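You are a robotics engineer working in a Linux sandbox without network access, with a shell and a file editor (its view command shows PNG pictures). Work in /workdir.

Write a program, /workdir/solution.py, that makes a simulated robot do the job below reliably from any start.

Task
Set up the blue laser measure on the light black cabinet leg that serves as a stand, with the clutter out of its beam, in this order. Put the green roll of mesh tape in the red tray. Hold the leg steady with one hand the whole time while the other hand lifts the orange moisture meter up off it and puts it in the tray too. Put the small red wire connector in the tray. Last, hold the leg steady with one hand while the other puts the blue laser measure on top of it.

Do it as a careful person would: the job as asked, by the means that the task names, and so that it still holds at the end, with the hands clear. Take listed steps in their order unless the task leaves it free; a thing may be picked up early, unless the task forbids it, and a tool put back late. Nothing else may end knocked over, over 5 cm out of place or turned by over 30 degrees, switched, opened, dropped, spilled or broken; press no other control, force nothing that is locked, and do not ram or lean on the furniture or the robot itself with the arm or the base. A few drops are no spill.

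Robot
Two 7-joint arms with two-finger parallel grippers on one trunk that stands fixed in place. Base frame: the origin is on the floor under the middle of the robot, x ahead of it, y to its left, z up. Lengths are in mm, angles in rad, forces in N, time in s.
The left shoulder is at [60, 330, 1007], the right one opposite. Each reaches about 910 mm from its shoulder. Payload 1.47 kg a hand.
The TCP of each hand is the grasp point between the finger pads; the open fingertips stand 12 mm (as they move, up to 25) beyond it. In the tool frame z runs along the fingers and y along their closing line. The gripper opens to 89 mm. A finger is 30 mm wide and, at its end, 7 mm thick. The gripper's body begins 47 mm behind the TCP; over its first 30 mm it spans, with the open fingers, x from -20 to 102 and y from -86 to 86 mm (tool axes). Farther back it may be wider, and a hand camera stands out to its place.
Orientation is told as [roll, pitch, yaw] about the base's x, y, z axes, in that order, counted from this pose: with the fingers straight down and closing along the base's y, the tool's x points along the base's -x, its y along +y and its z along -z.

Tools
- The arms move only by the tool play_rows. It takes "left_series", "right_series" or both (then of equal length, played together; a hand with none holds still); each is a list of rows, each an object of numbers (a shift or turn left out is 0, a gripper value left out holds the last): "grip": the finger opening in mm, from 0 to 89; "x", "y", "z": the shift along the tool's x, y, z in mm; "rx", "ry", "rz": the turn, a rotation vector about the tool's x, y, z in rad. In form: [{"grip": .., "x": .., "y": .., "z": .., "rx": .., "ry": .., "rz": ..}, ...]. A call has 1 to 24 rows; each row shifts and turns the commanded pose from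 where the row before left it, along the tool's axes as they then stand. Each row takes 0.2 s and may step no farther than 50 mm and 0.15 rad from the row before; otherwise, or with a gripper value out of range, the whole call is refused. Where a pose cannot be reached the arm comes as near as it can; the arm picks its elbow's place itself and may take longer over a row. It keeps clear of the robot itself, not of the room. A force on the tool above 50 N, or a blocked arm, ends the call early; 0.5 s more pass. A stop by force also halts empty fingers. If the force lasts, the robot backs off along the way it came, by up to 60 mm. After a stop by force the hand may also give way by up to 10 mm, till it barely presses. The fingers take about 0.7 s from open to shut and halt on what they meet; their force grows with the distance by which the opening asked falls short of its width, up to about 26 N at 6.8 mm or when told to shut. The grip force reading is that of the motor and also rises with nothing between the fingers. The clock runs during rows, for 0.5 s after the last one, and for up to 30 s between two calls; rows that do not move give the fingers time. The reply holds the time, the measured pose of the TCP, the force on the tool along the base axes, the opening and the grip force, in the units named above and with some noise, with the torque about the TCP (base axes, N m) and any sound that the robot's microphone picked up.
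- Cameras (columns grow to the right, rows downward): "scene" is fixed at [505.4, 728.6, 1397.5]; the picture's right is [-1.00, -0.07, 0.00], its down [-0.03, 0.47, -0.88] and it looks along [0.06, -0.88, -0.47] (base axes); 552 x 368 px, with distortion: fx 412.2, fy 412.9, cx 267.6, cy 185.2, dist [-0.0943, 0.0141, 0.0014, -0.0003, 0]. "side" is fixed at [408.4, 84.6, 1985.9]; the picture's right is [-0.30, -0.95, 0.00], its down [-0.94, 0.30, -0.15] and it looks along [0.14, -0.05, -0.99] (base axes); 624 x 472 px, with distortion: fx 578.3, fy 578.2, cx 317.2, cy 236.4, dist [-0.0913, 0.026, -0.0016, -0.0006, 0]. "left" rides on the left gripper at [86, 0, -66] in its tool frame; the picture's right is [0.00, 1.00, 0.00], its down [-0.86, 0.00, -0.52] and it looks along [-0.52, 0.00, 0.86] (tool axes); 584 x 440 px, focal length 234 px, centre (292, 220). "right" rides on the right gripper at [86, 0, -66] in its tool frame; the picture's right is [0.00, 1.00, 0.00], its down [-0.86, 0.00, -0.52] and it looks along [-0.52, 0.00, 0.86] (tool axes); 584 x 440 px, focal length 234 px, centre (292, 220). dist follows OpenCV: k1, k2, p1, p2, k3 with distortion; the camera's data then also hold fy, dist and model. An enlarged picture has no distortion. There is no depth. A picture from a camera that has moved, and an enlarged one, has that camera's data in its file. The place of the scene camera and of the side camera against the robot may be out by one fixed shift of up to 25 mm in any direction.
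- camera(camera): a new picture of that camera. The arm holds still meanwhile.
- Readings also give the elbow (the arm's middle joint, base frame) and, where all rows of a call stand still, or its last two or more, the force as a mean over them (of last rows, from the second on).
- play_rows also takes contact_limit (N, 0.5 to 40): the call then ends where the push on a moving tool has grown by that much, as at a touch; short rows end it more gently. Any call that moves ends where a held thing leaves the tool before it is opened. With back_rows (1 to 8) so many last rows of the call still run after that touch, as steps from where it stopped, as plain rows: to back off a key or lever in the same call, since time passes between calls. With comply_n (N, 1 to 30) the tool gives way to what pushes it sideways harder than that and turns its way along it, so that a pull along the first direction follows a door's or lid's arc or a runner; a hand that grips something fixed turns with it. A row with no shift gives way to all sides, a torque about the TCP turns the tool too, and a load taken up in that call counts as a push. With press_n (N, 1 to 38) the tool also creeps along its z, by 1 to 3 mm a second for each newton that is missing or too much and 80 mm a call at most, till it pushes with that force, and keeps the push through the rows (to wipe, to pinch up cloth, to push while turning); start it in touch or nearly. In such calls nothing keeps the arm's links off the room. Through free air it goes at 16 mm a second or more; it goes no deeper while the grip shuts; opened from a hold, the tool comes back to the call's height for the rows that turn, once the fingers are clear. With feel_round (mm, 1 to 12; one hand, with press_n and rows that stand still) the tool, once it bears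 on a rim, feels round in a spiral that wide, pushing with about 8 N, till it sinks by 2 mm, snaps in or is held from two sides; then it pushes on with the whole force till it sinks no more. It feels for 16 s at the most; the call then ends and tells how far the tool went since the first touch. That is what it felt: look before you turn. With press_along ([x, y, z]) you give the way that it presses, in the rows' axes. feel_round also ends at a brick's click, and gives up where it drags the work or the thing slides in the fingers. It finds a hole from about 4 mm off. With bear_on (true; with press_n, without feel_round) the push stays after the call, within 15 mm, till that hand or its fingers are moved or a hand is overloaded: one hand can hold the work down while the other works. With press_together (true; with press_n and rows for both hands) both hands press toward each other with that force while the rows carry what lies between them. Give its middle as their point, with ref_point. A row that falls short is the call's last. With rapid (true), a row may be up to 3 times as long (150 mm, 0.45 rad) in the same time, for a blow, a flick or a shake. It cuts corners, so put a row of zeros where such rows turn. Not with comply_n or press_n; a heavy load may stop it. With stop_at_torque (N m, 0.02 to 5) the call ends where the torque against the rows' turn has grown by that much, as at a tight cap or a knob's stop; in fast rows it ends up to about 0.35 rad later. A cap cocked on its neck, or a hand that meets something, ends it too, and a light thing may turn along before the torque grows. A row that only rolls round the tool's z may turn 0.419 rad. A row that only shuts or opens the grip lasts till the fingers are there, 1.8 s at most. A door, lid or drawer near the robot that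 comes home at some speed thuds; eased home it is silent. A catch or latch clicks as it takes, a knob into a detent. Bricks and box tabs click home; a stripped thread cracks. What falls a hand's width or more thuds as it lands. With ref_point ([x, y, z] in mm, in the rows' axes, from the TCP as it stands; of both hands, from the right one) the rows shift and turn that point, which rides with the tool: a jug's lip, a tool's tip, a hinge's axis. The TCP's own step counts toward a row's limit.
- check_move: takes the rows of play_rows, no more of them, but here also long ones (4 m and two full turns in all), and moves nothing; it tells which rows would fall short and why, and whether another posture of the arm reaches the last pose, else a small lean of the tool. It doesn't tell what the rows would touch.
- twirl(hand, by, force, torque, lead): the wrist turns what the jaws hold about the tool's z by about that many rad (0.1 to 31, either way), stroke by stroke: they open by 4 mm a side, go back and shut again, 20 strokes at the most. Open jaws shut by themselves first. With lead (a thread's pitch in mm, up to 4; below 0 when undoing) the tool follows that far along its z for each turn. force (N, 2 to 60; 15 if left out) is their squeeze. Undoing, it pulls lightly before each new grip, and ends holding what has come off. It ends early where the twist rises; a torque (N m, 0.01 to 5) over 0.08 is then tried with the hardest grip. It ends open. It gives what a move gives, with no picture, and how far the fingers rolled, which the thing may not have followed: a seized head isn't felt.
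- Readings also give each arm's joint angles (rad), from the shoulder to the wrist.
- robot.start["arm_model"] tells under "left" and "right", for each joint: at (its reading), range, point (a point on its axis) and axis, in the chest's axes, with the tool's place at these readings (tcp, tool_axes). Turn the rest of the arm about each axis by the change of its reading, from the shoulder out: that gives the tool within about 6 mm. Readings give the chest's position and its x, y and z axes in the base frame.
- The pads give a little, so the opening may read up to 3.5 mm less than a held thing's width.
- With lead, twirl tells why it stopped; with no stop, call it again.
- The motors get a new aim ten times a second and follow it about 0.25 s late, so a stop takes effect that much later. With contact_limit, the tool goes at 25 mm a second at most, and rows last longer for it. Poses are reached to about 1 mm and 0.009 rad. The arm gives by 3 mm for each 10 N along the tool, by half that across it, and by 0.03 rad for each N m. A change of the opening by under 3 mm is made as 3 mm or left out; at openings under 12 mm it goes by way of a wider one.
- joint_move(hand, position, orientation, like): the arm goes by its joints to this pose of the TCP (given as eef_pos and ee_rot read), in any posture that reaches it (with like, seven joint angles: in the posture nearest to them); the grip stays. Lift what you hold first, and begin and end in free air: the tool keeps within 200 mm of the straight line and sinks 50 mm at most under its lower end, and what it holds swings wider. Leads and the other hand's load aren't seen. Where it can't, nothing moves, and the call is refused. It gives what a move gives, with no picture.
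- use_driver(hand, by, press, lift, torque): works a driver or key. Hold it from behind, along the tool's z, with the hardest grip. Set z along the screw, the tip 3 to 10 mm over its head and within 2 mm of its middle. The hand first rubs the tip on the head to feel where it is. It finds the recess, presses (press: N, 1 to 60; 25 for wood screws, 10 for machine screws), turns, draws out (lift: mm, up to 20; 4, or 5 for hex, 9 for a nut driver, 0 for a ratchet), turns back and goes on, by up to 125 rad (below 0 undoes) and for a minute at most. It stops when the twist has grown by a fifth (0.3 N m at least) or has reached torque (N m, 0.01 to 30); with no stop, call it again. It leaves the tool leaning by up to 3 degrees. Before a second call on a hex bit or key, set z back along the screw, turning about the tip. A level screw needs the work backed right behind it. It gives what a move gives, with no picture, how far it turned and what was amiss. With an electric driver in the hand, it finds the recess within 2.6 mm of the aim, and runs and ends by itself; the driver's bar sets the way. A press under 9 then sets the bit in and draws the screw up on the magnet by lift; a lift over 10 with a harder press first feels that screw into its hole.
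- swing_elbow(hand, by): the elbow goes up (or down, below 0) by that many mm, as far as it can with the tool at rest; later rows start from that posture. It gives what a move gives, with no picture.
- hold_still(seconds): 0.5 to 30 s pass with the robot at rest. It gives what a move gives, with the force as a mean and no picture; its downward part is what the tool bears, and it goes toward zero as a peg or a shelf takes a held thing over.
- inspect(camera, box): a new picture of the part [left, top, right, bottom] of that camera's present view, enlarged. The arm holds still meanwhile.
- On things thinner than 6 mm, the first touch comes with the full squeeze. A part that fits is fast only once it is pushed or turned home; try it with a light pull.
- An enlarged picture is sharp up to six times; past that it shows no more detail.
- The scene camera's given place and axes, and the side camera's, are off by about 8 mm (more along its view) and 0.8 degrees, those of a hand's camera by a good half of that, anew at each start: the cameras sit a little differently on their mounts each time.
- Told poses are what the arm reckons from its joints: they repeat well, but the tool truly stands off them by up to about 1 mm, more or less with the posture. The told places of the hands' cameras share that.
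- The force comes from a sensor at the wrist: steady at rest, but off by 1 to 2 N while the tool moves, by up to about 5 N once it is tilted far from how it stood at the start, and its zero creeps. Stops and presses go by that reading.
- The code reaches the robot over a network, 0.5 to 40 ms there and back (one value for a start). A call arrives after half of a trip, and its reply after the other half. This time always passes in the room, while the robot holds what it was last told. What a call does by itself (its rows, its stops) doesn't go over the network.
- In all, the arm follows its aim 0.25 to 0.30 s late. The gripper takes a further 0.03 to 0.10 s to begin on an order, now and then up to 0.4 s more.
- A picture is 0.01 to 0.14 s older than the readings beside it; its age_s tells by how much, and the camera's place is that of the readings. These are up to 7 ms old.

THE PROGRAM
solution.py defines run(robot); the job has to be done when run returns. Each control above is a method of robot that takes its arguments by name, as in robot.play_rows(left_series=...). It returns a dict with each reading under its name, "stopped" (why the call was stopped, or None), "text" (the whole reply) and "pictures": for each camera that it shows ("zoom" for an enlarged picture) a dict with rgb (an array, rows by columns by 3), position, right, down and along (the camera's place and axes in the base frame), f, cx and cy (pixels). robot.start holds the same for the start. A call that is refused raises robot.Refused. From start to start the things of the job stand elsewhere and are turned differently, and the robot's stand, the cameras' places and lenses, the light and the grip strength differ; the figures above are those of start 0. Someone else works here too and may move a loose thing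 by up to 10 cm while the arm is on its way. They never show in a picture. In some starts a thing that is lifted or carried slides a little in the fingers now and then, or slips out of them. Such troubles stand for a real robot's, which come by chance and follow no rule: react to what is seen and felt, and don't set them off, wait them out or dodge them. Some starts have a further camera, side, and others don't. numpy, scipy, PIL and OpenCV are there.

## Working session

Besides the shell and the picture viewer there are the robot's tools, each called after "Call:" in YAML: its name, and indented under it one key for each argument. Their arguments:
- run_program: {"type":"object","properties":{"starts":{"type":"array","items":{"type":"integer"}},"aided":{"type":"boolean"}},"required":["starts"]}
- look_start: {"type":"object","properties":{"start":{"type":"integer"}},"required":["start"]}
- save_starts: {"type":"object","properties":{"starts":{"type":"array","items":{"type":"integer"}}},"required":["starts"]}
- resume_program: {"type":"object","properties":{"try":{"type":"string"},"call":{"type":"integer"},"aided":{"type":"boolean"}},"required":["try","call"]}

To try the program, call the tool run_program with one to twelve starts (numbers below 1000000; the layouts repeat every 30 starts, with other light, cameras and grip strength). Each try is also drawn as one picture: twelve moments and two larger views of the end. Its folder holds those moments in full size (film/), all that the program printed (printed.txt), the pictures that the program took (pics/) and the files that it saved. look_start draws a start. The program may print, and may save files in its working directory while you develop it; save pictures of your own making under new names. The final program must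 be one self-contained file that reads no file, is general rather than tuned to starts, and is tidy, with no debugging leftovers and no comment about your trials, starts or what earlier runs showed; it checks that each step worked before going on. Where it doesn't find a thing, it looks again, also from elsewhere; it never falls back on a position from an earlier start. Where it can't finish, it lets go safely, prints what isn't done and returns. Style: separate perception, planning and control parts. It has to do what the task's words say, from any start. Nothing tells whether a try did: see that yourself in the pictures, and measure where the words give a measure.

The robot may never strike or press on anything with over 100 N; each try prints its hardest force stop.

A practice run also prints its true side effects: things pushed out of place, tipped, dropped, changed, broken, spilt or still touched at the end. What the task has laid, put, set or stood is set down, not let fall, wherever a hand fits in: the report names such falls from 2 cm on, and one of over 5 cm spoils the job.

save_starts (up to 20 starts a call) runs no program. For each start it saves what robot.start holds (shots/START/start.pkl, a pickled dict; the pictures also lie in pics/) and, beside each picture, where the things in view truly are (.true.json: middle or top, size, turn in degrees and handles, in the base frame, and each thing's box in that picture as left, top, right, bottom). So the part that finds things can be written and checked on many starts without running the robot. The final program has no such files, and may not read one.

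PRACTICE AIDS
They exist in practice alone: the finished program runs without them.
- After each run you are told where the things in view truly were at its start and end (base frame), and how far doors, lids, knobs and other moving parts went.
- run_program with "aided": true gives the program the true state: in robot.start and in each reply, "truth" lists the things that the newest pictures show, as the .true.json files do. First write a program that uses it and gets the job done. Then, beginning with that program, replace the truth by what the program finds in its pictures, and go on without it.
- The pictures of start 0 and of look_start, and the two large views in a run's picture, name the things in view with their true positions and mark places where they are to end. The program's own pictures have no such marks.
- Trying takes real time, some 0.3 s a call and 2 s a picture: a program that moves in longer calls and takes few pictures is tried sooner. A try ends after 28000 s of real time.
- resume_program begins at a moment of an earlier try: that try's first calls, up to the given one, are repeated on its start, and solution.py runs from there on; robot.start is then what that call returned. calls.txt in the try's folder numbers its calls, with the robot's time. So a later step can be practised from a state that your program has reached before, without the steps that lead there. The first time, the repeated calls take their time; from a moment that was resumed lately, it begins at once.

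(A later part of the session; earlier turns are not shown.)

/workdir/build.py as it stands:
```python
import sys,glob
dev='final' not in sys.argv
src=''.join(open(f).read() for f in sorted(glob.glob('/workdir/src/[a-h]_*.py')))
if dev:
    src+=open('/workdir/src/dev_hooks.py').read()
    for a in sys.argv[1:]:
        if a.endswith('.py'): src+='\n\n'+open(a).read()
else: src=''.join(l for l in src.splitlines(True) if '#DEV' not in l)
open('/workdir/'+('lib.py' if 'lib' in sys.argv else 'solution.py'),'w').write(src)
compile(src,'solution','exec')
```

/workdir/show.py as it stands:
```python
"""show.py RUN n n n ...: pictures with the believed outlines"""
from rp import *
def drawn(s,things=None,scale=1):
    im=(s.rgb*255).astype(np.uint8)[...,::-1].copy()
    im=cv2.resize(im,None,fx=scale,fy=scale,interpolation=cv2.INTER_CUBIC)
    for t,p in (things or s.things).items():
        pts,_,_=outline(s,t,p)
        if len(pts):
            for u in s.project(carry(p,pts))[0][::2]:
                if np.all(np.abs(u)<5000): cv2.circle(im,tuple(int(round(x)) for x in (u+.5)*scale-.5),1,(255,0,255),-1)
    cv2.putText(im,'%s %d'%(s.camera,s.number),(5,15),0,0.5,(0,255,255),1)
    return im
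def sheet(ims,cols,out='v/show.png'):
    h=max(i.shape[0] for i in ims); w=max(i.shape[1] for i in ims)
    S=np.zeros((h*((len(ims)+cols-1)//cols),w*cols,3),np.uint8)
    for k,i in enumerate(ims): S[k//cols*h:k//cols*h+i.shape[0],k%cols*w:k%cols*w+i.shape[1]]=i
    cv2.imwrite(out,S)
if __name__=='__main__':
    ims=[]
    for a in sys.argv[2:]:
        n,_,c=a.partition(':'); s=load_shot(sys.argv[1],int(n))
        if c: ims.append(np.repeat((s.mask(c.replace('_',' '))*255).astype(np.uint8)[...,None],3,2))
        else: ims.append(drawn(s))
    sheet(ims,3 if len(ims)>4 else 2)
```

```bash
cd /workdir && cat tr.sh && cut -c1-200 runs/031_start110/trace.txt | tail -70
```

```text
# tr.sh RUN: the main lines of a trace
grep -v "  fit \|  > \| bench \|clutter" runs/$1/trace.txt | cut -c1-${2:-150}
 98.0|  30       fit leg l23 [613.5 -48.2 940. ] 0 up 1 sup 0.29 view 0.49 moved 0.86 err [ 0.5 -1.2  0. ]
 98.0|  30       spot leg l23 none
 98.0|  30       fit tape l23 [ 490.8 -270.1  919. ] 24 up 1 sup 0.03 view 0.34 moved 0.25 err [ 0.8 -0.1  0. ]
 99.2|  30   > r hold_ 0 [ 221.4 -533.5 1056.7] F [0.2 0.2 0.6] g 88.90   
 99.2|  30       fit tray l24 [ 460.8 -238.6  920. ] 124 up 1 sup 0.50 view 0.81 moved 2.18 err [-0.2 -2.6  0. ]
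 99.2|  30       fit meter l24 [ 613.6  -46.2 1004. ] -135 up 1 sup 0.99 view 1.00 moved 0.02 err [ 0.3  1.5 -0. ]
 99.2|  30       fit leg l24 [613.5 -48.  940. ] 0 up 1 sup 0.26 view 0.49 moved 0.76 err [ 0.5 -1.   0. ]
 99.2|  30       spot leg l24 none
 99.2|  30       fit tape l24 [ 490.7 -269.9  919. ] 24 up 1 sup 0.00 view 0.34 moved 0.10 err [0.7 0.1 0. ]
100.5|  30   > r hold_ 0 [ 221.4 -533.5 1056.7] F [0.  0.2 0.5] g 88.90   
100.5|  30 SETBACK the cabinet leg is not where it was
103.1|  30   > l play_ 10 [665.   78.4 964.3] F [0.  0.  0.1] g 78.00   
106.1|  30   > l joint 0 [ 221.2  534.  1056.8] F [ 0.4 -0.5  0.1] g 78.00  dq 0.03  
107.1|  30   > l play_ 1 [ 221.3  534.  1056.7] F [ 0.3 -0.8 -0.1] g 88.90   
108.7|  31   > r joint 0 [ 384.3 -307.8 1120.2] F [-0.3  0.1  0.8] g 88.90  dq 0.01  
110.5|  31   > r joint 0 [ 546.2  -82.3 1064.1] F [-1.5  0.   1.2] g 88.90  dq 0.02  
110.5|  31       spot leg r25 none
110.5|  31       spot leg r26 none
112.8|  31   > r joint 0 [ 579.9  -25.7 1079.7] F [ 0.5 -0.1  0.7] g 88.90  dq 0.01  
112.8|  31       spot leg r27 none
115.0|  31   > r joint 0 [ 546.   -82.3 1064.1] F [-1.1 -0.1  1.1] g 88.90  dq 0.01  
115.0|  31       spot leg r28 none
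115.0|  31       spot leg s29,s30 [614.2 -45.4 940. ] -0 up 1 sup 0.91 view 0.73 moved 2.40 err [1.2 1.6 0. ]
115.0|  31       fit tray r31 [ 459.9 -237.   920. ] 124 up 1 sup 0.72 view 0.28 moved 1.59 err [-1.1 -1.   0. ]
115.0|  31       fit meter r31 [ 612.9  -47.2 1004. ] -135 up 1 sup 0.90 view 1.00 moved 1.24 err [-0.4  0.5 -0. ]
115.0|  31       fit connector r31 [ 655.4 -167.6  903. ] -0 up 1 sup 0.84 view 1.00 moved 0.79 err [-0.6 -0.6 -0. ]
115.0|  31       spot leg r31 none
117.6|  31   > r joint 0 [ 579.8  -23.  1079.3] F [ 0.4 -0.3  0.4] g 88.90  dq 0.03  
117.6|  31       fit tray r32 [ 459.9 -237.6  920. ] 124 up 1 sup 0.63 view 0.38 moved 1.85 err [-1.1 -1.6  0. ]
117.6|  31       fit meter r32 [ 613.3  -46.9 1004. ] -135 up 1 sup 0.79 view 1.00 moved 0.49 err [ 0.   0.8 -0. ]
117.6|  31       fit connector r32 [ 656.  -167.5  903. ] 0 up 1 sup 0.79 view 1.00 moved 0.64 err [ 0.  -0.5 -0. ]
117.6|  31       fit tape r32 [ 490.5 -269.7  919. ] 24 up 1 sup 0.84 view 0.57 moved 0.22 err [0.5 0.3 0. ]
117.6|  31       spot leg r32 none
119.9|  31   > r joint 0 [ 561.9  -99.5 1084.1] F [-1.3 -0.2  1.3] g 88.90  dq 0.00  
119.9|  32       fit tray r33 [ 460.3 -236.8  920. ] 124 up 1 sup 0.69 view 0.27 moved 1.10 err [-0.7 -0.8  0. ]
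119.9|  32       fit meter r33 [ 613.3  -47.2 1004. ] -135 up 1 sup 0.83 view 1.00 moved 0.26 err [-0.   0.5 -0. ]
119.9|  32       fit connector r33 [ 655.7 -167.7  903. ] -0 up 1 sup 0.83 view 1.00 moved 0.40 err [-0.3 -0.7 -0. ]
119.9|  32       fit tape r33 [ 490.3 -269.8  919. ] 24 up 1 sup 0.64 view 0.19 moved 0.36 err [0.3 0.2 0. ]
119.9|  32       spot leg r33 none
122.3|  32   > r joint 0 [ 603.2 -151.9 1048.9] F [-0.1  0.   1.1] g 88.90  dq 0.20  
123.6|  32   > r joint 0 [ 681.1 -185.   983.3] F [0.6 0.  0.6] g 88.90  dq 0.01  
125.2|  32   > r joint 0 [ 759.  -165.3 1013.9] F [0.2 0.2 0.7] g 88.90  dq 0.00  
125.2|  32       fit connector r34 [ 655.2 -166.8  903. ] -0 up 1 sup 0.63 view 0.62 moved 1.05 err [-0.8  0.2 -0. ]
125.2|  32       spot connector r34 [ 655.  -166.6  903. ] 0 up 1 sup 0.71 view 0.62 moved 1.27 err [-1.   0.4 -0. ]
125.2|  32       spot leg r34 none
127.8|  33   > r joint 0 [ 680.4 -183.7  984. ] F [0.9 0.1 0.4] g 88.90  dq 0.01  
130.3|  33   > r joint 0 [ 580.2 -329.7 1071.6] F [-1.1  0.1  1. ] g 88.90  dq 0.01  
132.7|  33   > r joint 0 [ 221.3 -534.  1056.3] F [ 0.4 -0.1  0.1] g 88.90  dq 0.03  
135.4|  33   > l joint 0 [ 609.3  201.5 1084.5] F [ 0.  -0.6  0.2] g 88.90  dq 0.04  
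136.9|  33   > l joint 0 [ 738.6   89.2 1014.1] F [ 0.2 -0.8 -0.5] g 88.90  dq 0.01  
136.9|  33       fit measure l35 [923.9 194.3 905. ] 76 up 1 sup 0.53 view 0.99 moved 7.17 err [-0.1  1.3 -0. ]
136.9|  33       spot measure l35 [923.8 194.2 905. ] 76 up 1 sup 0.66 view 0.99 moved 7.38 err [-0.2  1.2 -0. ]
136.9|  33       spot leg l35 none
139.2|  33   > l joint 0 [ 609.7  199.1 1084.8] F [ 0.  -0.2 -0.2] g 88.90  dq 0.09  
141.8|  33   > l joint 0 [ 222.   533.7 1056.6] F [ 0.2 -0.2 -0.4] g 88.90  dq 0.03  
145.4|  34   > l joint 0 [ 870.3   83.7 1012.9] F [ 0.1 -0.4 -0.2] g 88.90  dq 0.07  
145.4|  34       spot leg l36 none
149.1|  34   > l joint 0 [ 221.5  534.  1056.8] F [0.1 0.3 0.2] g 88.90  dq 0.01  
151.1|  34   > r joint 0 [ 440.  -235.5 1029.3] F [-0.1  0.   1. ] g 88.90  dq 0.01  
151.1|  34       fit tray r37 [ 461.  -236.2  920. ] 124 up 1 sup 0.98 view 0.84 moved 0.46 err [-0.  -0.2  0. ]
151.1|  34       fit tape r37 [ 490.4 -269.7  919. ] 24 up 1 sup 0.92 view 0.95 moved 0.32 err [0.4 0.3 0. ]
151.1|  34       spot leg r37 none
153.6|  35   > r joint 0 [ 430.4 -290.9 1029.1] F [-0.3  0.1  0.8] g 88.90  dq 0.01  
155.8|  35   > r joint 0 [ 461.5 -399.   999.9] F [-0.4  0.1  0.5] g 88.90  dq 0.03  
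157.5|  35   > r joint 0 [ 639.1 -429.  1030.1] F [-0.6  0.1  0.4] g 88.90  dq 0.02  
157.5|  35       fit tray r38 [ 460.5 -235.6  920. ] 124 up 1 sup 0.81 view 0.24 moved 0.71 err [-0.5  0.4  0. ]
157.5|  35       fit tape r38 [ 490.7 -270.8  919. ] 24 up 1 sup 0.98 view 0.47 moved 1.13 err [ 0.7 -0.8  0. ]
157.5|  35       spot leg r38 none
157.5|  35 STOP the cabinet leg can't be found
160.4|  35   > r joint 0 [ 220.9 -533.4 1056.7] F [ 0.6 -0.1  0. ] g 88.90  dq 0.02  
```

```bash
cd /workdir && cat src/b_perception.py
```

```text
# ======================================================================================
# Perception
# ======================================================================================

# Ranges of hue (degrees), saturation and value.
COLOURS = {
    "green": ((85, 0.16, 0.12), (175, 1, 1)),
    "red": ((-15, 0.48, 0.15), (13, 1, 1)),
    "orange": ((14, 0.58, 0.25), (30, 1, 1)),
    "blue": ((188, 0.17, 0.12), (240, 1, 1)),
    "wood": ((16, 0.12, 0.2), (50, 0.7, 1)),
}


class Shot:
    """One picture, without distortion, and the place that its camera is told to have.

    mounts holds a correction for each camera. gap is the opening of the camera's own hand,
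    bodies are balls round the arms in its view, things the known poses of the things and
    bench that of the bench.
    """

    def __init__(self, camera, picture, mounts, gap=None, bodies=(), things=(), bench=None):
        self.camera, self.mounts, self.gap, self.bench = camera, mounts, gap, bench
        self.bodies, self.things = np.reshape(bodies, (-1, 4)), dict(things)
        self.lens = np.array([[picture["f"], 0, picture["cx"]],
                              [0, picture.get("fy", picture["f"]), picture["cy"]], [0, 0, 1]])
        rgb = np.ascontiguousarray(picture["rgb"])
        if picture.get("dist") is not None:
            rgb = cv2.undistort(rgb, self.lens, np.array(picture["dist"], float))
        self.rgb = cv2.GaussianBlur(rgb.astype(np.float32) / 255, (0, 0), 0.6)
        self.shades = np.sqrt(self.rgb)
        self.hsv = cv2.cvtColor(self.rgb, cv2.COLOR_RGB2HSV)
        self.hsv[..., 0] = (self.hsv[..., 0] + 60) % 360 - 60
        self.size = np.array(rgb.shape[1::-1])
        axes = np.column_stack([picture["right"], picture["down"], picture["along"]])
        self.told = pose_of(picture["position"], Rotation.from_matrix(axes).as_matrix())
        self.masks = {}

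    @property
    def pose(self):
        return self.told @ nudge(self.mounts[self.camera])

    @property
    def tool(self):
        return self.told @ invert(HAND_CAMERA)

    def mask(self, colour):
        if colour not in self.masks:
            saturation, value = self.hsv[..., 1], self.hsv[..., 2]
            if colour == "grey":
                found = (saturation < 0.22) | (value < 0.16)
            elif colour == "light green":
                green = self.mask("green") > 0
                found = green & (value > 0.68 * np.percentile(np.r_[value[green], 0], 80))
            elif colour == "black":
                found = ((saturation < 0.3) & (value < 0.5)) | (value < 0.16)
            else:
                low, high = (np.array(end, np.float32) for end in COLOURS[colour])
                found = cv2.inRange(self.hsv, low, high) > 0
            self.masks[colour] = found.astype(np.float32)
        return self.masks[colour]

    def project(self, points):
        """Pixels and depths of points."""
        local = carry(invert(self.pose), points)
        depth = local[..., 2]
        return (local @ self.lens.T)[..., :2] / np.maximum(depth, 1e-3)[..., None], depth

    def on_level(self, pixels, height):
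        """Where the rays through these pixels meet a level plane."""
        pose = self.pose
        rays = np.c_[pixels, np.ones(len(pixels))] @ invert(self.lens).T @ pose[:3, :3].T
        return pose[:3, 3] + rays * (height - pose[2, 3]) / np.minimum(rays[:, 2:], -1e-3)

    def shows(self, pixels, border=2):
        return np.all((pixels >= border) & (pixels < self.size - 1 - border), axis=-1)

    def silhouette(self, parts, pose, grow=0):
        image = np.zeros(self.size[::-1], np.uint8)
        for part in parts:
            pixels, depth = self.project(carry(pose, part))
            if (depth > 8).sum() > 2:
                hull = cv2.convexHull(np.round(pixels[depth > 8] * 8).astype(np.int32))
                cv2.fillConvexPoly(image, hull, 1, shift=3)
        if grow:
            change = cv2.dilate if grow > 0 else cv2.erode
            image = change(image, np.ones((2 * abs(grow) + 1,) * 2, np.uint8))
        return image

    def behind_robot(self):
        """The pixels that the robot's own fingers or arms take up."""
        if "robot" not in self.masks:
            image = np.zeros(self.size[::-1], np.uint8)
            if self.camera in HANDS:
                shape = fingers(self.gap)
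                image = self.silhouette(shape.parts + shape.covers, self.tool, grow=6)
            pixels, depths = self.project(self.bodies[:, :3])
            for pixel, depth, radius in zip(pixels, depths, self.bodies[:, 3]):
                if depth > radius:
                    size = self.lens[0, 0] * radius / depth
                    cv2.circle(image, tuple(int(value) for value in pixel), int(size), 1, -1)
            self.masks["robot"] = image.astype(np.float32)
        return self.masks["robot"]

    def behind_things(self, points, itself):
        """Which points are hidden by the other things or by the dust sheet."""
        rays = self.pose[:3, 3] - points
        spans = length(rays)[:, None]
        walk = points[:, None] + (rays / spans)[:, None] * np.minimum(
            np.arange(6, 240, 7), spans)[..., None]
        hidden = np.zeros(len(points), bool)
        if self.bench is not None and self.camera not in HANDS:
            lines = points[:, None] + rays[:, None] * np.linspace(0, 0.8, 50)[:, None]
            from_sheet = from_box(carry(invert(self.bench), lines), *FIXTURES["dust sheet"])
            hidden = from_sheet.min(axis=1) < 30
        for thing, pose in self.things.items():
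            near = length(walk - pose[:3, 3]) < thing.radius
            if thing is not itself and near.any():
                near[near] = thing.distance(carry(invert(pose), walk[near])) < 0
                hidden |= near.any(axis=1)
        return hidden


def sample(image, pixels):
    """The image between its pixels, at an array of (column, row)."""
    grid = pixels.reshape(-1, pixels.shape[-2], 2).astype(np.float32)
    values = cv2.remap(image, grid, None, cv2.INTER_LINEAR, borderMode=cv2.BORDER_REPLICATE)
    return values.reshape(pixels.shape[:-1] + image.shape[2:])


def trace(shot, part, pose):
    """Points of a convex part on its outline in a picture, with the outward normals there."""
    pixels, depth = shot.project(carry(pose, part))
    if depth.min() < 15:
        return np.zeros((0, 3)), np.zeros((0, 2))
    start = cv2.convexHull(pixels.astype(np.float32), returnPoints=False)[:, 0]
    end = np.roll(start, -1)
    sides = pixels[end] - pixels[start]
    spans = np.maximum(length(sides), 1e-6)
    marks = np.r_[0, np.cumsum(spans)]
    at = np.linspace(0, marks[-1], int(np.clip(marks[-1] / 3, 24, 200)), endpoint=False)
    side = np.searchsorted(marks, at, "right") - 1
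    share = ((at - marks[side]) / spans[side])[:, None]
    return (part[start[side]] * (1 - share) + part[end[side]] * share,
            sides[side, ::-1] * [1, -1] / spans[side, None])


def outline(shot, shape, pose):
    """Where a shape's colour ends in a picture.

    Gives points of the shape, the normals out of the colour, and which points are the mark's.
    """
    steepness = 0.0
    if shape.mark is not None:
        steepness = unit((invert(pose) @ shot.pose)[:3, 3] - shape.mark.mean(axis=0))[2]
    parts = [shape.face] if shape.face is not None and steepness > 0.55 else shape.parts
    points, normals = map(np.vstack, zip(*[trace(shot, part, pose) for part in parts]))
    if len(points) and len(shape.parts + shape.covers) > 1:
        beside = shot.project(carry(pose, points))[0] + 2 * normals
        body = shot.silhouette(shape.parts + shape.covers, pose).astype(np.float32)
        free = sample(body, beside) < 0.5
        points, normals = points[free], normals[free]
    if shape.plain is not None:
        points, normals = points[shape.plain(points)], normals[shape.plain(points)]
    count = len(points)
    if steepness > 0.3:
        inner, inward = trace(shot, shape.mark, pose)
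        points, normals = np.vstack([points, inner]), np.vstack([normals, -inward])
    return points, normals, np.arange(len(points)) >= count


def find_edges(shot, colour, pixels, normals, reach):
    """How far along each normal an edge lies, to a fraction of a pixel; nan if there is none.

    From afar, only the end of the colour counts as one. Close by, any sharp change does too,
    because glare and reflections wash a colour out.
    """
    steps = np.arange(-reach - 5, reach + 5.1, 0.5)
    lines = pixels[:, None] + steps[:, None] * normals[:, None]
    total = np.cumsum(sample(shot.mask(colour), lines), axis=1)
    fall = (2 * total[:, 6:-6] - total[:, :-12] - total[:, 12:]) / 6
    shades = sample(shot.shades, lines)
    contrast = length(shades[:, 2:] - shades[:, :-2])
    background = np.median(contrast, axis=1, keepdims=True)
    sharp = np.clip((contrast[:, 5:-5] - 1.5 * background) / 0.035, 0, 1)
    if reach > 5:
        evidence = fall * (0.4 + 0.6 * cv2.dilate(sharp, np.ones((1, 5), np.uint8)))
    else:
        evidence = sharp * (0.6 + 0.4 * fall)
    best = np.argmax(evidence - 0.3 * np.abs(steps[6:-6]) / reach, axis=1)
    rows = np.arange(len(pixels))
    window = best[:, None] + 6 + np.arange(-3, 4)
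    strength = contrast[rows[:, None], window - 1]
    weights = (strength / (strength.max(axis=1, keepdims=True) + 1e-6)) ** 4 + 1e-9
    offsets = np.sum(weights * steps[window], axis=1) / weights.sum(axis=1)
    return np.where(evidence[rows, best] > 0.45, offsets, np.nan)


class Sighting:
    """A shape's pose, as it is being fitted to its outline in some pictures.

    play tells how far the pose may move along and about the given axes.
    """

    def __init__(self, shape, pose, shots, play, axes=np.eye(3)):
        self.shape, self.pose, self.shots = shape, pose, shots
        self.play, self.axes = np.array(play, float), axes
        self.moved = np.zeros(6)
        self.support = self.in_view = 0.0

    def move(self, step):
        self.moved += step
        self.pose = pose_of(self.pose[:3, 3] + self.axes @ step[:3],
                            (turn(*(self.axes @ step[3:])) @ self.pose)[:3, :3])

    def measure(self, shot, reach):
        """Edge offsets, their normals and slopes by pose and by mount, and the share in view."""
        points, normals, marked = outline(shot, self.shape, self.pose)
        points = carry(self.pose, points)
        pixels, _ = shot.project(points)
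        seen = shot.shows(pixels)
        if seen.any() and self.shape.colour != "grey":
            seen &= sample(shot.behind_robot(), pixels) < 0.5
            seen[seen] = ~shot.behind_things(points[seen], self.shape)
        if not seen.any():
            return np.zeros(0), np.zeros((0, 2)), np.zeros((0, 6)), np.zeros((0, 6)), 0.0
        points, normals, pixels = points[seen], normals[seen], pixels[seen]
        camera = shot.pose
        local = carry(invert(camera), points)
        stride = np.clip(0.8 * shot.lens[0, 0] / local[:, 2].mean(), 1, 2)
        strides = stride * normals
        offsets = find_edges(shot, self.shape.colour, pixels, strides, reach)
        if self.shape is TAPE and marked[seen].any():
            rim = marked[seen]
            offsets[rim] = find_edges(shot, "light green", pixels[rim], strides[rim], reach)
        scaled = normals * shot.lens.diagonal()[:2] / stride
        slope = np.c_[scaled, -np.sum(scaled * local[:, :2], axis=1) / local[:, 2]] / local[:, 2:]
        pull = slope @ camera[:3, :3].T
        by_pose = np.c_[pull @ self.axes, np.cross(points - self.pose[:3, 3], pull) @ self.axes]
        return offsets, normals, by_pose, -np.c_[slope, np.cross(local, slope)], seen.mean()


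def agreement(fits, normals):
    """The share of an outline that lies on edges, with weight on the direction where it's least."""
    angles = np.arange(6) * np.pi / 6
    weights = (normals @ [np.cos(angles), np.sin(angles)]) ** 2
    overall = fits.sum() / max(len(fits), 1)
    return (overall + 2 * np.min((fits @ weights + 3 * overall) / (weights.sum(axis=0) + 3))) / 3


def adjust(sightings, reaches=(12, 12, 8, 5, 3, 3), cameras=()):
    """Move the sightings, and the mounts of the named cameras, till outlines lie on edges."""
    mounts = sightings[0].shots[0].mounts
    play = np.concatenate([s.play for s in sightings] + [mount_play(c) for c in cameras])
    for reach in reaches:
        moved = np.concatenate([s.moved for s in sightings] + [mounts[c] for c in cameras])
        normal, rhs = np.diag(play ** -2.0), -moved * play ** -2.0
        for index, sighting in enumerate(sightings):
            fits, shares = [], []
            for shot in sighting.shots:
                offsets, normals, by_pose, by_mount, share = sighting.measure(shot, reach)
                fits.append((agreement(np.abs(offsets) < 1.6, normals), len(offsets)))
                shares.append(share)
                good = np.isfinite(offsets)
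                slopes = np.zeros((good.sum(), len(play)))
                slopes[:, 6 * index:6 * index + 6] = by_pose[good]
                if shot.camera in cameras:
                    column = 6 * (len(sightings) + cameras.index(shot.camera))
                    slopes[:, column:column + 6] = by_mount[good]
                weights = 0.3 / (1 + (offsets[good] / (0.3 * reach)) ** 2) ** 2
                normal += slopes.T @ (slopes * weights[:, None])
                rhs += slopes.T @ (weights * offsets[good])
            fits, counts = np.array(fits).T
            sighting.support = fits @ counts / max(counts.sum(), 1)
            sighting.in_view = max(shares)
        steps = np.linalg.solve(normal, rhs).reshape(-1, 6)
        for sighting, step in zip(sightings, steps):
            sighting.move(step)
        for camera, step in zip(cameras, steps[len(sightings):]):
            mounts[camera] = mounts[camera] + step


def mount_play(camera):
    return np.repeat((4.0, 0.008) if camera in HANDS else (18.0, 0.015), 3)


LOOSE = 1e3
FIXED = 1e-4


def leans(thing, pose):
    return resting_attitude(thing, pose)[2, :3] @ pose[2, :3] < 0.997 and thing is not CONNECTOR


def resting(thing, pose, shots, play=LOOSE):
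    """A sighting of a thing that lies still: it may slide, and turn about the upright."""
    spin = min(1.0, play / thing.radius)
    if leans(thing, pose):
        return Sighting(thing, pose, shots, np.repeat((play, spin), 3))
    spins = not (thing.round and abs(pose[2, 2]) > 0.9)
    return Sighting(thing, pose, shots, (play, play, FIXED, FIXED, FIXED, spin if spins else FIXED))


def refit(thing, pose, shots):
    """A sighting of a thing near the pose where it is expected."""
    sighting = resting(thing, pose, shots, play=3.0)
    adjust([sighting], (6, 4, 3) if thing is CONNECTOR else (9, 5, 3, 3))
    return sighting


def doubt(sighting):
    """By about how many mm a sighting may be off, from its distance, slant and share in view."""
    rays = np.array([(shot.pose - sighting.pose)[:3, 3] for shot in sighting.shots])
    slants = np.maximum(rays[:, 2] / length(rays), 0.2)
    return np.min((0.5 + length(rays) / 400) / slants) / np.sqrt(max(sighting.in_view, 0.1))


def patches(shot, thing, height, hidden):
    """Convex patches of a thing's colour that are about as large as it would be at a height."""
    mask = (shot.mask(thing.colour) > 0) & (shot.behind_robot() == 0) & (hidden == 0)
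    count, labels, stats, middles = cv2.connectedComponentsWithStats(mask.astype(np.uint8))
    for label in sorted(range(1, count), key=lambda k: -stats[k, cv2.CC_STAT_AREA])[:40]:
        area = stats[label, cv2.CC_STAT_AREA]
        place = shot.on_level(middles[label][None], height)[0]
        if area < 6 or not (100 < place[0] < 1150 and abs(place[1]) < 900):
            continue
        whole = shot.silhouette(thing.parts, shift(*place)).sum()
        if 0.15 * whole < area < 2.2 * whole:
            hull = cv2.convexHull(cv2.findNonZero((labels == label).astype(np.uint8)))
            yield place, cv2.fillConvexPoly(np.zeros(mask.shape, np.float32), hull, 1.0)


def guesses(shot, thing, level, attitude, hidden):
    """For each patch of its colour, the pose in which a thing lies best within the patch."""
    height = thing.standing(0, 0, level, 0, attitude)[2, 3]
    offsets = corners(*[np.linspace(-0.4, 0.4, 7) * thing.radius] * 2, (0,))
    spins = not (thing.round and abs(attitude[2, 2]) > 0.9)
    turns = [turn(z=yaw) @ attitude for yaw in np.arange(0, np.pi if spins else 0.1, np.pi / 12)]
    for place, patch in patches(shot, thing, height, hidden):
        poses = np.array([shift(*(place + offset)) @ spin for offset in offsets for spin in turns])
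        pixels, _ = shot.project(carry(poses, thing.skin * 0.92))
        unseen = ~shot.shows(pixels) | (sample(shot.behind_robot(), pixels) > 0.5)
        inside = np.where(unseen, 0.7, sample(cv2.blur(patch, (5, 5)), pixels)).mean(axis=1)
        best = poses[np.argmax(inside)]
        yield best
        if not thing.round and thing is not TRAY or attitude[2, 0] ** 2 > 0.5:
            yield pose_of(best[:3, 3], (turn(z=np.pi) @ best)[:3, :3])


def merit(sighting):
    return sighting.support * min(1.0, sighting.in_view / 0.7)


def favour(sighting):
    """The merit of a sighting, and a bonus if the thing stands as it usually does."""
    return merit(sighting) + 0.25 * (sighting.pose[2, 2] > 0.997)


def taken_up(shot, known):
    """The pixels of known things; what lies on the tape still shows against it."""
    hidden = np.zeros(shot.size[::-1], np.uint8)
    for thing, pose in known.items():
        hidden |= shot.silhouette(thing.parts, pose, grow=2) * (thing is not TAPE)
    if TAPE in known:
        hole = shot.silhouette([TAPE.mark], known[TAPE], grow=2)
        hidden &= 1 - (shot.silhouette([TAPE.face], known[TAPE], grow=-2) & (1 - hole))
    return hidden


def leaning(sighting):
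    """Sightings of a thing that leans on something, grown from one of it lying flat."""
    shots, pose = sighting.shots, sighting.pose
    ray = (shots[0].pose - pose)[:3, 3]
    tilts = [(0, 0), (0.4, 0), (-0.4, 0), (0, 0.4), (0, -0.4)]
    for tilt, rise in itertools.product(tilts, (10, 35)):
        start = pose_of(pose[:3, 3] + ray * rise / ray[2], (pose @ turn(*tilt))[:3, :3])
        found = Sighting(sighting.shape, start, shots, np.repeat((30, 0.4), 3))
        adjust([found], (24, 16, 12, 8, 5, 3, 3))
        if -6 < sighting.shape.foot(found.pose) - BENCH_TOP < 75:
            yield found


def find(thing, shots, rests, known=None, allowed=lambda pose: True, may_lean=False):
    """The best sighting of a thing in these pictures, or None.

    rests lists the (level, attitude) pairs to try; known holds the poses of things that
    could be taken for it.
    """
    found = []
    for shot in shots:
        hidden = taken_up(shot, known or {})
        for level, attitude in rests:
            for pose in filter(allowed, guesses(shot, thing, level, attitude, hidden)):
                sighting = resting(thing, pose, [shot])
                adjust([sighting], (5, 3, 3) if thing is CONNECTOR else (16, 12, 8, 5, 3))
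                sighting.shots = shots
                adjust([sighting], (5, 3, 3))
                found.append(sighting)
    found.sort(key=favour, reverse=True)
    if may_lean and found and merit(found[0]) < 0.7:
        rival = max((one for flat in found[:4] for one in leaning(flat)), key=merit, default=None)
        if rival is not None and merit(rival) > max(merit(found[0]) + 0.15, 0.55):
            return rival
    return next((sighting for sighting in found if merit(sighting) > 0.42), None)


def find_in_hand(thing, shot, held):
    """Where a held thing lies in the tool frame, starting from where it was.

    Gives None if it isn't seen, or only end-on, which doesn't tell how it is tilted.
    """
    tool = shot.tool
    if not thing.round and abs(unit((invert(held) @ HAND_CAMERA)[:3, 3])[0]) > 0.85:
        return None
    play = (20, 4, 20, 0.2, 0.3, 0.1) if thing is TAPE else (20, 1.0, 20, 0.03, 0.3, 0.03)
    best = unmoved = Sighting(thing, tool @ held, [shot], np.repeat((3, 0.05), 3).clip(max=play),
                              tool[:3, :3])
    adjust([unmoved], (6, 4, 3, 3))
    record = unmoved.support + 0.06
    for x, z, pitch in itertools.product((0, -14, 14), (0, 12), (0, -0.3, 0.3)):
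        slid = Sighting(thing, tool @ shift(x, 0, z) @ turn(y=pitch) @ held, [shot], play,
                        tool[:3, :3])
        adjust([slid], (24, 16, 12, 8, 5, 3, 3))
        score = slid.support * min(1, 0.2 + slid.in_view / max(unmoved.in_view, 0.01))
        if score > record:
            best, record = slid, score
        if record > 0.75:
            break
    note('in hand', thing.name, best.support, best.in_view, best is unmoved, (invert(held) @ invert(tool) @ best.pose)[:3, 3], np.degrees(Rotation.from_matrix((invert(tool) @ best.pose @ invert(held))[:3, :3]).as_rotvec()), 's%d' % shot.number, off_truth(shot, thing, best.pose))  #DEV
    return invert(tool) @ best.pose if best.support > 0.4 and best.in_view > 0.15 else None


def align_cameras(shots, known):
    """Correct the cameras' mounts on the things and the fingers; returns the things' poses."""
    cameras = tuple(sorted({shot.camera for shot in shots}))
    things = [resting(thing, pose, shots) for thing, pose in known]
    hands = [Sighting(fingers(shot.gap), shot.tool, [shot], [FIXED] * 6)
             for shot in shots if shot.camera in HANDS]
    plays = [sighting.play for sighting in things]
    for sighting in things:
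        sighting.play = np.full(6, FIXED)
    adjust(things + hands, (24, 20, 16, 12), cameras)
    for sighting, play in zip(things, plays):
        sighting.play = play
    adjust(things + hands, (12, 8, 8, 5, 3, 3), cameras)
    return things


def bench_map(shots, known, cells, looks):
    """The mean of looks(shot, pixels) over the pictures for bench cells; nan where unseen."""
    total = weights = 0.0
    for shot in shots:
        pixels, depth = shot.project(cells)
        hidden = shot.behind_robot() + sum(shot.silhouette(t.parts, p, grow=3) for t, p in known)
        seen = shot.shows(pixels) & (depth > 50) & (sample(hidden, pixels) < 0.5)
        weight = (seen * (shot.lens[0, 0] / np.maximum(depth, 200)) ** 2)[..., None]
        total, weights = total + weight * looks(shot, pixels), weights + weight
    return (total / np.where(weights > 0, weights, np.nan)).astype(np.float32)


def brightness_and_warmth(shot, pixels):
    red, _, blue = np.moveaxis(np.log(sample(shot.rgb, pixels) + 0.04), -1, 0)
    return np.stack([red, red - blue], axis=-1)


def find_bench(shots, known):
    """The pose of the bench's free front corner: x out past its end, y toward the wall.

    The front edge is a dark band beside the wooden top. The bench goes on as far as that
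    band does, or as far as things stand on it.
    """
    if not known:
        return None
    x, y, _ = np.mean([pose[:3, 3] for _, pose in known], axis=0)
    cell, half = 4.0, 150
    marks = np.arange(-half, half + 1) * cell
    grid = np.stack(np.meshgrid(marks, marks, [0.0]), axis=-1)[:, :, 0]
    top = bench_map(shots, known, grid + [x, y, BENCH_TOP], brightness_and_warmth)
    best = (-np.inf, None)
    for yaw in np.radians(np.arange(-165, -60, 1.0)):
        turned = sample(top, carry(turn(z=yaw), grid[:half])[..., :2] / cell + half)
        step = turned[4:] - turned[:-4]
        edge = np.minimum(np.clip(step[..., 0] / 0.6, 0, 1), np.clip(step[..., 1] / 0.2, 0, 1))
        runs = np.cumsum(np.nan_to_num(edge - 0.3) * (marks > -350), axis=1)
        runs = cv2.blur(runs, (1, 3))
        row, column = np.unravel_index(np.argmax(runs), runs.shape)
        if runs[row, column] > best[0]:
            corner = shift(marks[column], marks[row + 2] - 18)
            best = runs[row, column], shift(x, y, BENCH_TOP) @ turn(z=yaw) @ corner
    if best[0] < 15:
        return None
    farthest = max(carry(invert(best[1]) @ pose, thing.skin)[:, 0].max() for thing, pose in known)
    return best[1] @ shift(max(0.0, farthest))


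def find_clutter(shots, known, bench):
    """The places of the bench that unknown things cover, as a search tree; None if it is bare."""
    grid = np.stack(np.meshgrid(np.arange(-900, -40, 4.0), np.arange(24, 560, 4.0), [0.0]), axis=-1)
    cells = carry(bench, grid[:, :, 0])

    def covered(shot, pixels):
        other_colour = (shot.mask("wood") == 0) & (shot.hsv[..., 2] < 0.8)
        return sample(other_colour.astype(np.float32), pixels)[..., None]

    found = np.nan_to_num(bench_map(shots, known, cells, covered)[..., 0]) > 0.55
    for thing, pose in known:
        found &= thing.distance(carry(invert(pose), cells + 5 * UP)) > 20
    _, labels, stats, _ = cv2.connectedComponentsWithStats(found.astype(np.uint8))
    found &= stats[labels, cv2.CC_STAT_AREA] > 45
    return cKDTree(cells[found][:, :2]) if found.any() else None
```

```bash
cd /workdir && grep -n "leg" runs/031_start110/trace.txt | cut -c1-170 | head -40; cat show2.py; cat rp.py
```

```text
19: 28.7|   3       fit leg l7,l8,r9,r10 [614.2 -45.5 940. ] 0 up 1 sup 0.34 view 0.39 moved 0.41 err [1.2 1.5 0. ]
28: 28.7|  20       fit leg s11,s12 [614.3 -45.3 940. ] 0 up 1 sup 0.91 view 0.73 moved 0.21 err [1.3 1.7 0. ]
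62: 81.1|  23       fit leg s19,s20 [614.3 -45.3 940. ] 0 up 1 sup 0.91 view 0.73 moved 0.20 err [1.3 1.7 0. ]
70: 91.8|  30       fit leg l21 [614.2 -47.6 940. ] 0 up 1 sup 0.85 view 0.49 moved 2.50 err [ 1.2 -0.6  0. ]
77: 95.5|  30       fit leg l22 [614.2 -47.8 940. ] 0 up 1 sup 0.63 view 0.64 moved 0.19 err [ 1.2 -0.8  0. ]
78: 95.5|  30       spot leg l22 [614.1 -47.6 940. ] 0 up 1 sup 0.60 view 0.64 moved 0.15 err [ 1.1 -0.6  0. ]
83: 98.0|  30       fit leg l23 [613.5 -48.2 940. ] 0 up 1 sup 0.29 view 0.49 moved 0.86 err [ 0.5 -1.2  0. ]
84: 98.0|  30       spot leg l23 none
89: 99.2|  30       fit leg l24 [613.5 -48.  940. ] 0 up 1 sup 0.26 view 0.49 moved 0.76 err [ 0.5 -1.   0. ]
90: 99.2|  30       spot leg l24 none
93:100.5|  30 SETBACK the cabinet leg is not where it was
99:110.5|  31       spot leg r25 none
100:110.5|  31       spot leg r26 none
102:112.8|  31       spot leg r27 none
104:115.0|  31       spot leg r28 none
105:115.0|  31       spot leg s29,s30 [614.2 -45.4 940. ] -0 up 1 sup 0.91 view 0.73 moved 2.40 err [1.2 1.6 0. ]
109:115.0|  31       spot leg r31 none
115:117.6|  31       spot leg r32 none
121:119.9|  32       spot leg r33 none
127:125.2|  32       spot leg r34 none
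135:136.9|  33       spot leg l35 none
139:145.4|  34       spot leg l36 none
144:151.1|  34       spot leg r37 none
150:157.5|  35       spot leg r38 none
151:157.5|  35 STOP the cabinet leg can't be found
"""show2.py RUNPREFIX start:n[:mask] ..."""
from show import *
ims=[]
for a in sys.argv[2:]:
    st,n,*c=a.split(':'); s=load_shot(f'{sys.argv[1]}_start{st}',int(n))
    im=np.repeat((s.mask(c[0].replace('_',' '))*255).astype(np.uint8)[...,None],3,2) if c else drawn(s)
    cv2.putText(im,'start '+st,(120,15),0,0.5,(0,255,255),1); ims.append(im)
sheet(ims,3 if len(ims)>4 else 2)
"""offline helpers: load the room of a run's plan"""
import os, sys, pickle, time
os.environ['OMP_NUM_THREADS']='1'
import subprocess; subprocess.run([sys.executable,'/workdir/build.py','lib'])
from lib import *
import lib
THINGS={t.name:t for t in TRUE}
def load_room(run,name):
    s=pickle.load(open(f'runs/{run}/robot.pkl','rb')); chest=pose_of(s['chest position'],np.array(s['chest axes']).T)
    room=Room({h:Arm(s['arm_model'][h],chest) for h in HANDS})
    d=pickle.load(open(f'runs/{run}/{name}.pkl','rb')); d=d.get('room',d)
    room.bench=d['bench']; room.poses={THINGS[k]:v for k,v in d['poses'].items()}; room.stances=d['stances']
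    room.clutter=None if d['clutter'] is None else cKDTree(d['clutter'])
    return room
def load_shot(run,n):
    d=pickle.load(open(f'runs/{run}/s{n:03d}.pkl','rb'))
    s=Shot(d['camera'],d['picture'],d['mounts'],d['gap'],d['bodies'],{THINGS[k]:v for k,v in d['things'].items()})
    s.truth={THINGS[k]:v for k,v in d['truth'].items()}; s.number=n
    return s
```

```bash
cd /workdir && python show2.py 031 110:22 110:23 110:25 110:27 && echo ok
```

```text
ok
```

View /workdir/v/show.png

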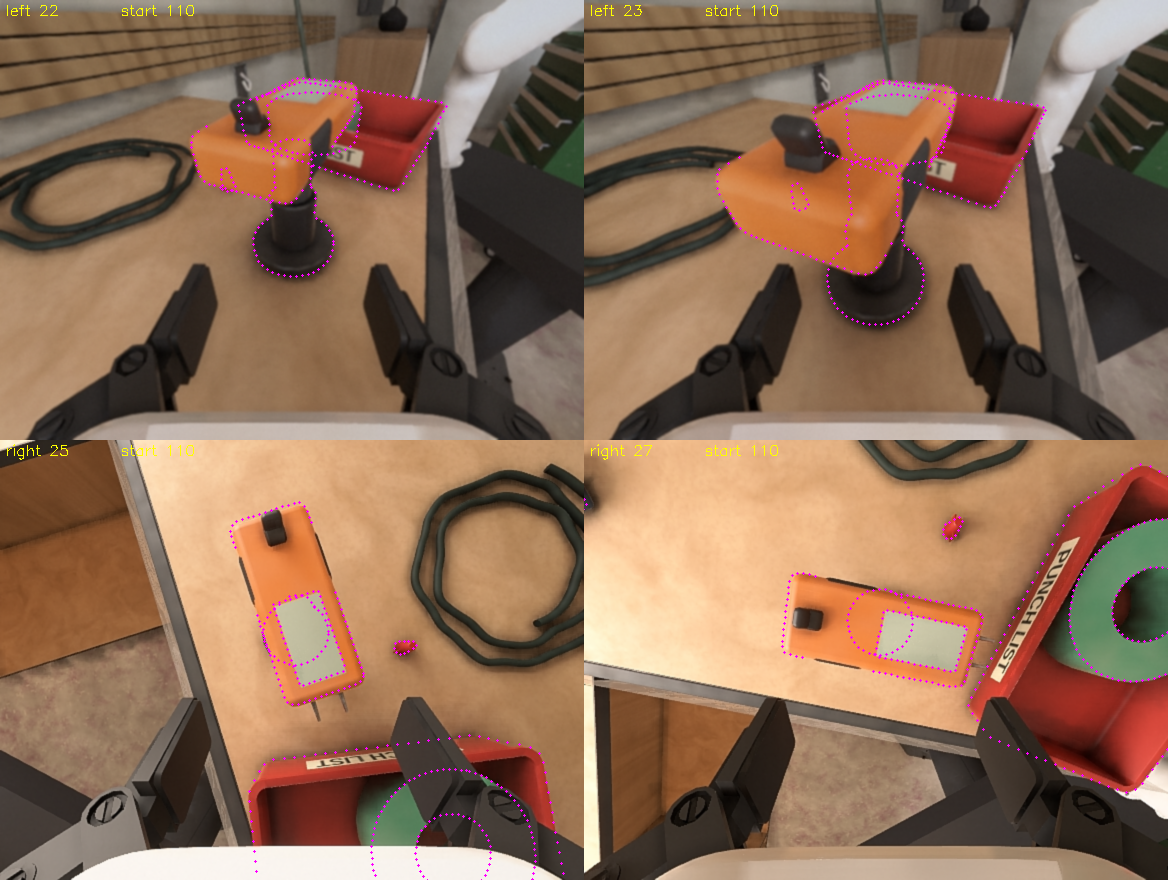

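```bash
cd /workdir && bash tr.sh 031_start108 210 | sed -n '/===== laser/,$p' | head -150
```

```text
215.4|  81 ===== laser measure
215.4|  81       spot tray s40,s41 [419.  249.8 920. ] -0 up 1 sup 0.42 view 0.75 moved 2.23 err [-2.  -1.2 -0. ]
215.4|  83 PLAN 4 none
215.4| 117 PLAN 5 drag left [ 0. 30.] 21.64
265.4| 117       spot tray s46,s47 [419.7 249.8 920. ] 0 up 1 sup 0.44 view 0.75 moved 1.89 err [-1.3 -1.2 -0. ]
265.4| 119 PLAN 6 none
265.4| 146 PLAN 7 drag left [  0. -30.] 21.57
315.5| 147       spot tray s52,s53 none
315.5| 148 PLAN 8 none
315.5| 183 PLAN 9 drag left [ 0. 30.] 21.64
365.3| 184       spot tray s58,s59 none
365.3| 185 PLAN 10 none
365.3| 212 PLAN 11 drag left [-30.   0.] 21.57
415.5| 213       spot tray s64,s65 none
415.5| 214 PLAN 12 none
415.5| 262 PLAN 13 drag left [  0. -30.] 21.70
466.4| 263       spot tray s70,s71 none
466.4| 264 PLAN 14 none
466.4| 291 PLAN 15 l 21.8(g0.5 t0 x18 o28|d0.3 sh0 cl11) None
499.6| 292       spot measure l72 [554.4 697.3 905. ] 67 up 1 sup 0.65 view 1.00 moved 0.56 err [-0.6  0.3 -0. ]
507.9| 292 gripped laser measure 55.20 55
509.1| 292 in hand laser measure 0.95 0.90 True [ 0.3 -0.2 -1.4] [ 0.1  0.4 -0.2] s75 err [-1.4  0.6 -0.5]
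509.1| 292 delivery 0.26 short 0 cl 12.27 [644.  276.9 905. ]
512.7| 292 SETBACK the laser measure slipped out of the fingers
519.8| 292       spot measure l76 [589.8 572.9 905. ] 62 up 1 sup 0.86 view 1.00 moved 29.72 err [-1.2  0.9 -0. ]
519.8| 292       spot leg l76 [422.7 500.7 940. ] 0 up 1 sup 0.70 view 0.83 moved 1.67 err [-1.3  0.7  0. ]
522.2| 292       spot tray s77,s78 none
522.2| 293 PLAN 16 none
522.2| 311 PLAN 17 l 9.1(g2.2 t12 x36 o28|d1.1 sh0 cl11) None
553.4| 311 gripped laser measure 56.10 55
554.5| 311 in hand laser measure 0.95 0.97 True [ 0.6  0.  -2. ] [ 0.2  1.1 -0.2] s82 err [-1.   0.3 -1.2]
554.5| 311 delivery 0.61 short 0 cl 12.18 [709.8 242.9 905. ]
560.8| 311 in hand laser measure 0.95 0.97 True [ 0.   0.2 -0.2] [ 0.7 -0.3  0.2] s83 err [-0.7  0.7 -1.2]
565.1| 311 set down True [ 0.4  0.2 -0.6]
577.3| 312       spot tray s85,s86 none
577.3| 314 PLAN 18 r 4.7(g2.6 t60 x32 o28|d0.9 sh0 cl10) hold 0.8 spare 19 slope 11
577.3| 333 PLAN 19 l 5.6(g0.4 t0 x11 o28|d0.6 sh0 cl4) None
613.6| 334 gripped laser measure 54.80 55
614.8| 334 in hand laser measure 0.87 0.89 True [ 0.1 -0.1 -1.2] [ 0.4 -0.1  0.2] s90 err [-0.6  1.  -0.7]
614.8| 334 delivery 0.50 short 0 cl 4.94 [679.9 243.2 905. ]
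618.6| 334 SETBACK the laser measure slipped out of the fingers
618.6| 334 escape
623.3| 334 SETBACK the left arm was stopped: stopped (left hand): the arm was blocked; the commanded pose is now the measured one
623.3| 334 escape
625.7| 334 SETBACK the left arm was stopped: stopped (left hand): the arm was blocked; the commanded pose is now the measured one
625.7| 334 escape
628.5| 334 SETBACK the left arm was stopped: stopped (left hand): the held thing left the tool; the commanded pose is now the measured one
632.0| 335       spot measure l91 [699.4 237.6 905. ] -13 up 1 sup 0.92 view 1.00 moved 5.38 err [-0.6  0.6 -0. ]
635.2| 335       spot tray s92,s93 none
635.2| 337 PLAN 20 r 6.3(g3.3 t52 x43 o28|d1.7 sh0 cl1) hold 0.8 spare 20 slope 11
635.2| 355 PLAN 21 l 5.5(g0.5 t0 x18 o28|d0.7 sh0 cl4) None
668.5| 355 gripped laser measure 55.20 55
669.7| 355 in hand laser measure 0.96 0.93 False [-0.7 -0.2 -0.7] [-0.1 -0.4 -0.1] s97 err [-1.4  0.8 -1.1]
669.7| 355 delivery 0.64 short 0 cl 4.50 [669.4 237.6 905. ]
676.0| 355 in hand laser measure 0.97 0.95 True [ 0.8 -0.1 -5.3] [ 0.1 -3.9  0.2] s98 err [-0.5  1.4 -1.1]
676.0| 355 delivery 0.38 short 0 cl 7.89 [669.4 237.6 905. ]
680.3| 355 in hand laser measure 0.96 0.95 True [-0.   0.  -0.1] [ 0.  -0.2  0.1] s99 err [-0.1  2.1 -0.4]
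683.8| 355 set down True [ 0.  -0.5 -1. ]
696.0| 356       spot tray s101,s102 [419.8 249.1 920. ] -0 up 1 sup 0.45 view 0.75 moved 2.45 err [-1.2 -1.9 -0. ]
696.0| 358 PLAN 22 r 3.3(g1.6 t52 x52 o28|d0.5 sh0 cl16) hold 0.8 spare 19 slope 11
702.9| 358       spot tray l103 [420.2 249.1 920. ] 0 up 1 sup 0.69 view 0.81 moved 2.37 err [-0.8 -1.9 -0. ]
729.9| 359 gripped laser measure 54.80 55
731.1| 359 in hand laser measure 0.95 0.82 True [ 0.3 -0.7 -0.7] [-0.1 -1.3 -0.1] s111 err [-0.9 -1.2 -0.4]
731.1| 359 delivery 0.57 short 0 cl 16.11 [ 423.4  500.1 1005. ]
738.4| 359 in hand laser measure 0.95 0.68 True [-0.  -0.1 -0. ] [ 0.1 -0.   0.2] s112 err [-0.9 -0.5 -0.1]
742.2| 359 set down True [-0.3  0.1  0.5]
746.8| 360       spot measure r113 [475.9 567.5 917.5] 71 up -0 sup 0.61 view 0.87 moved 122.27 err [ 51.9  66.5 -87.5]
```

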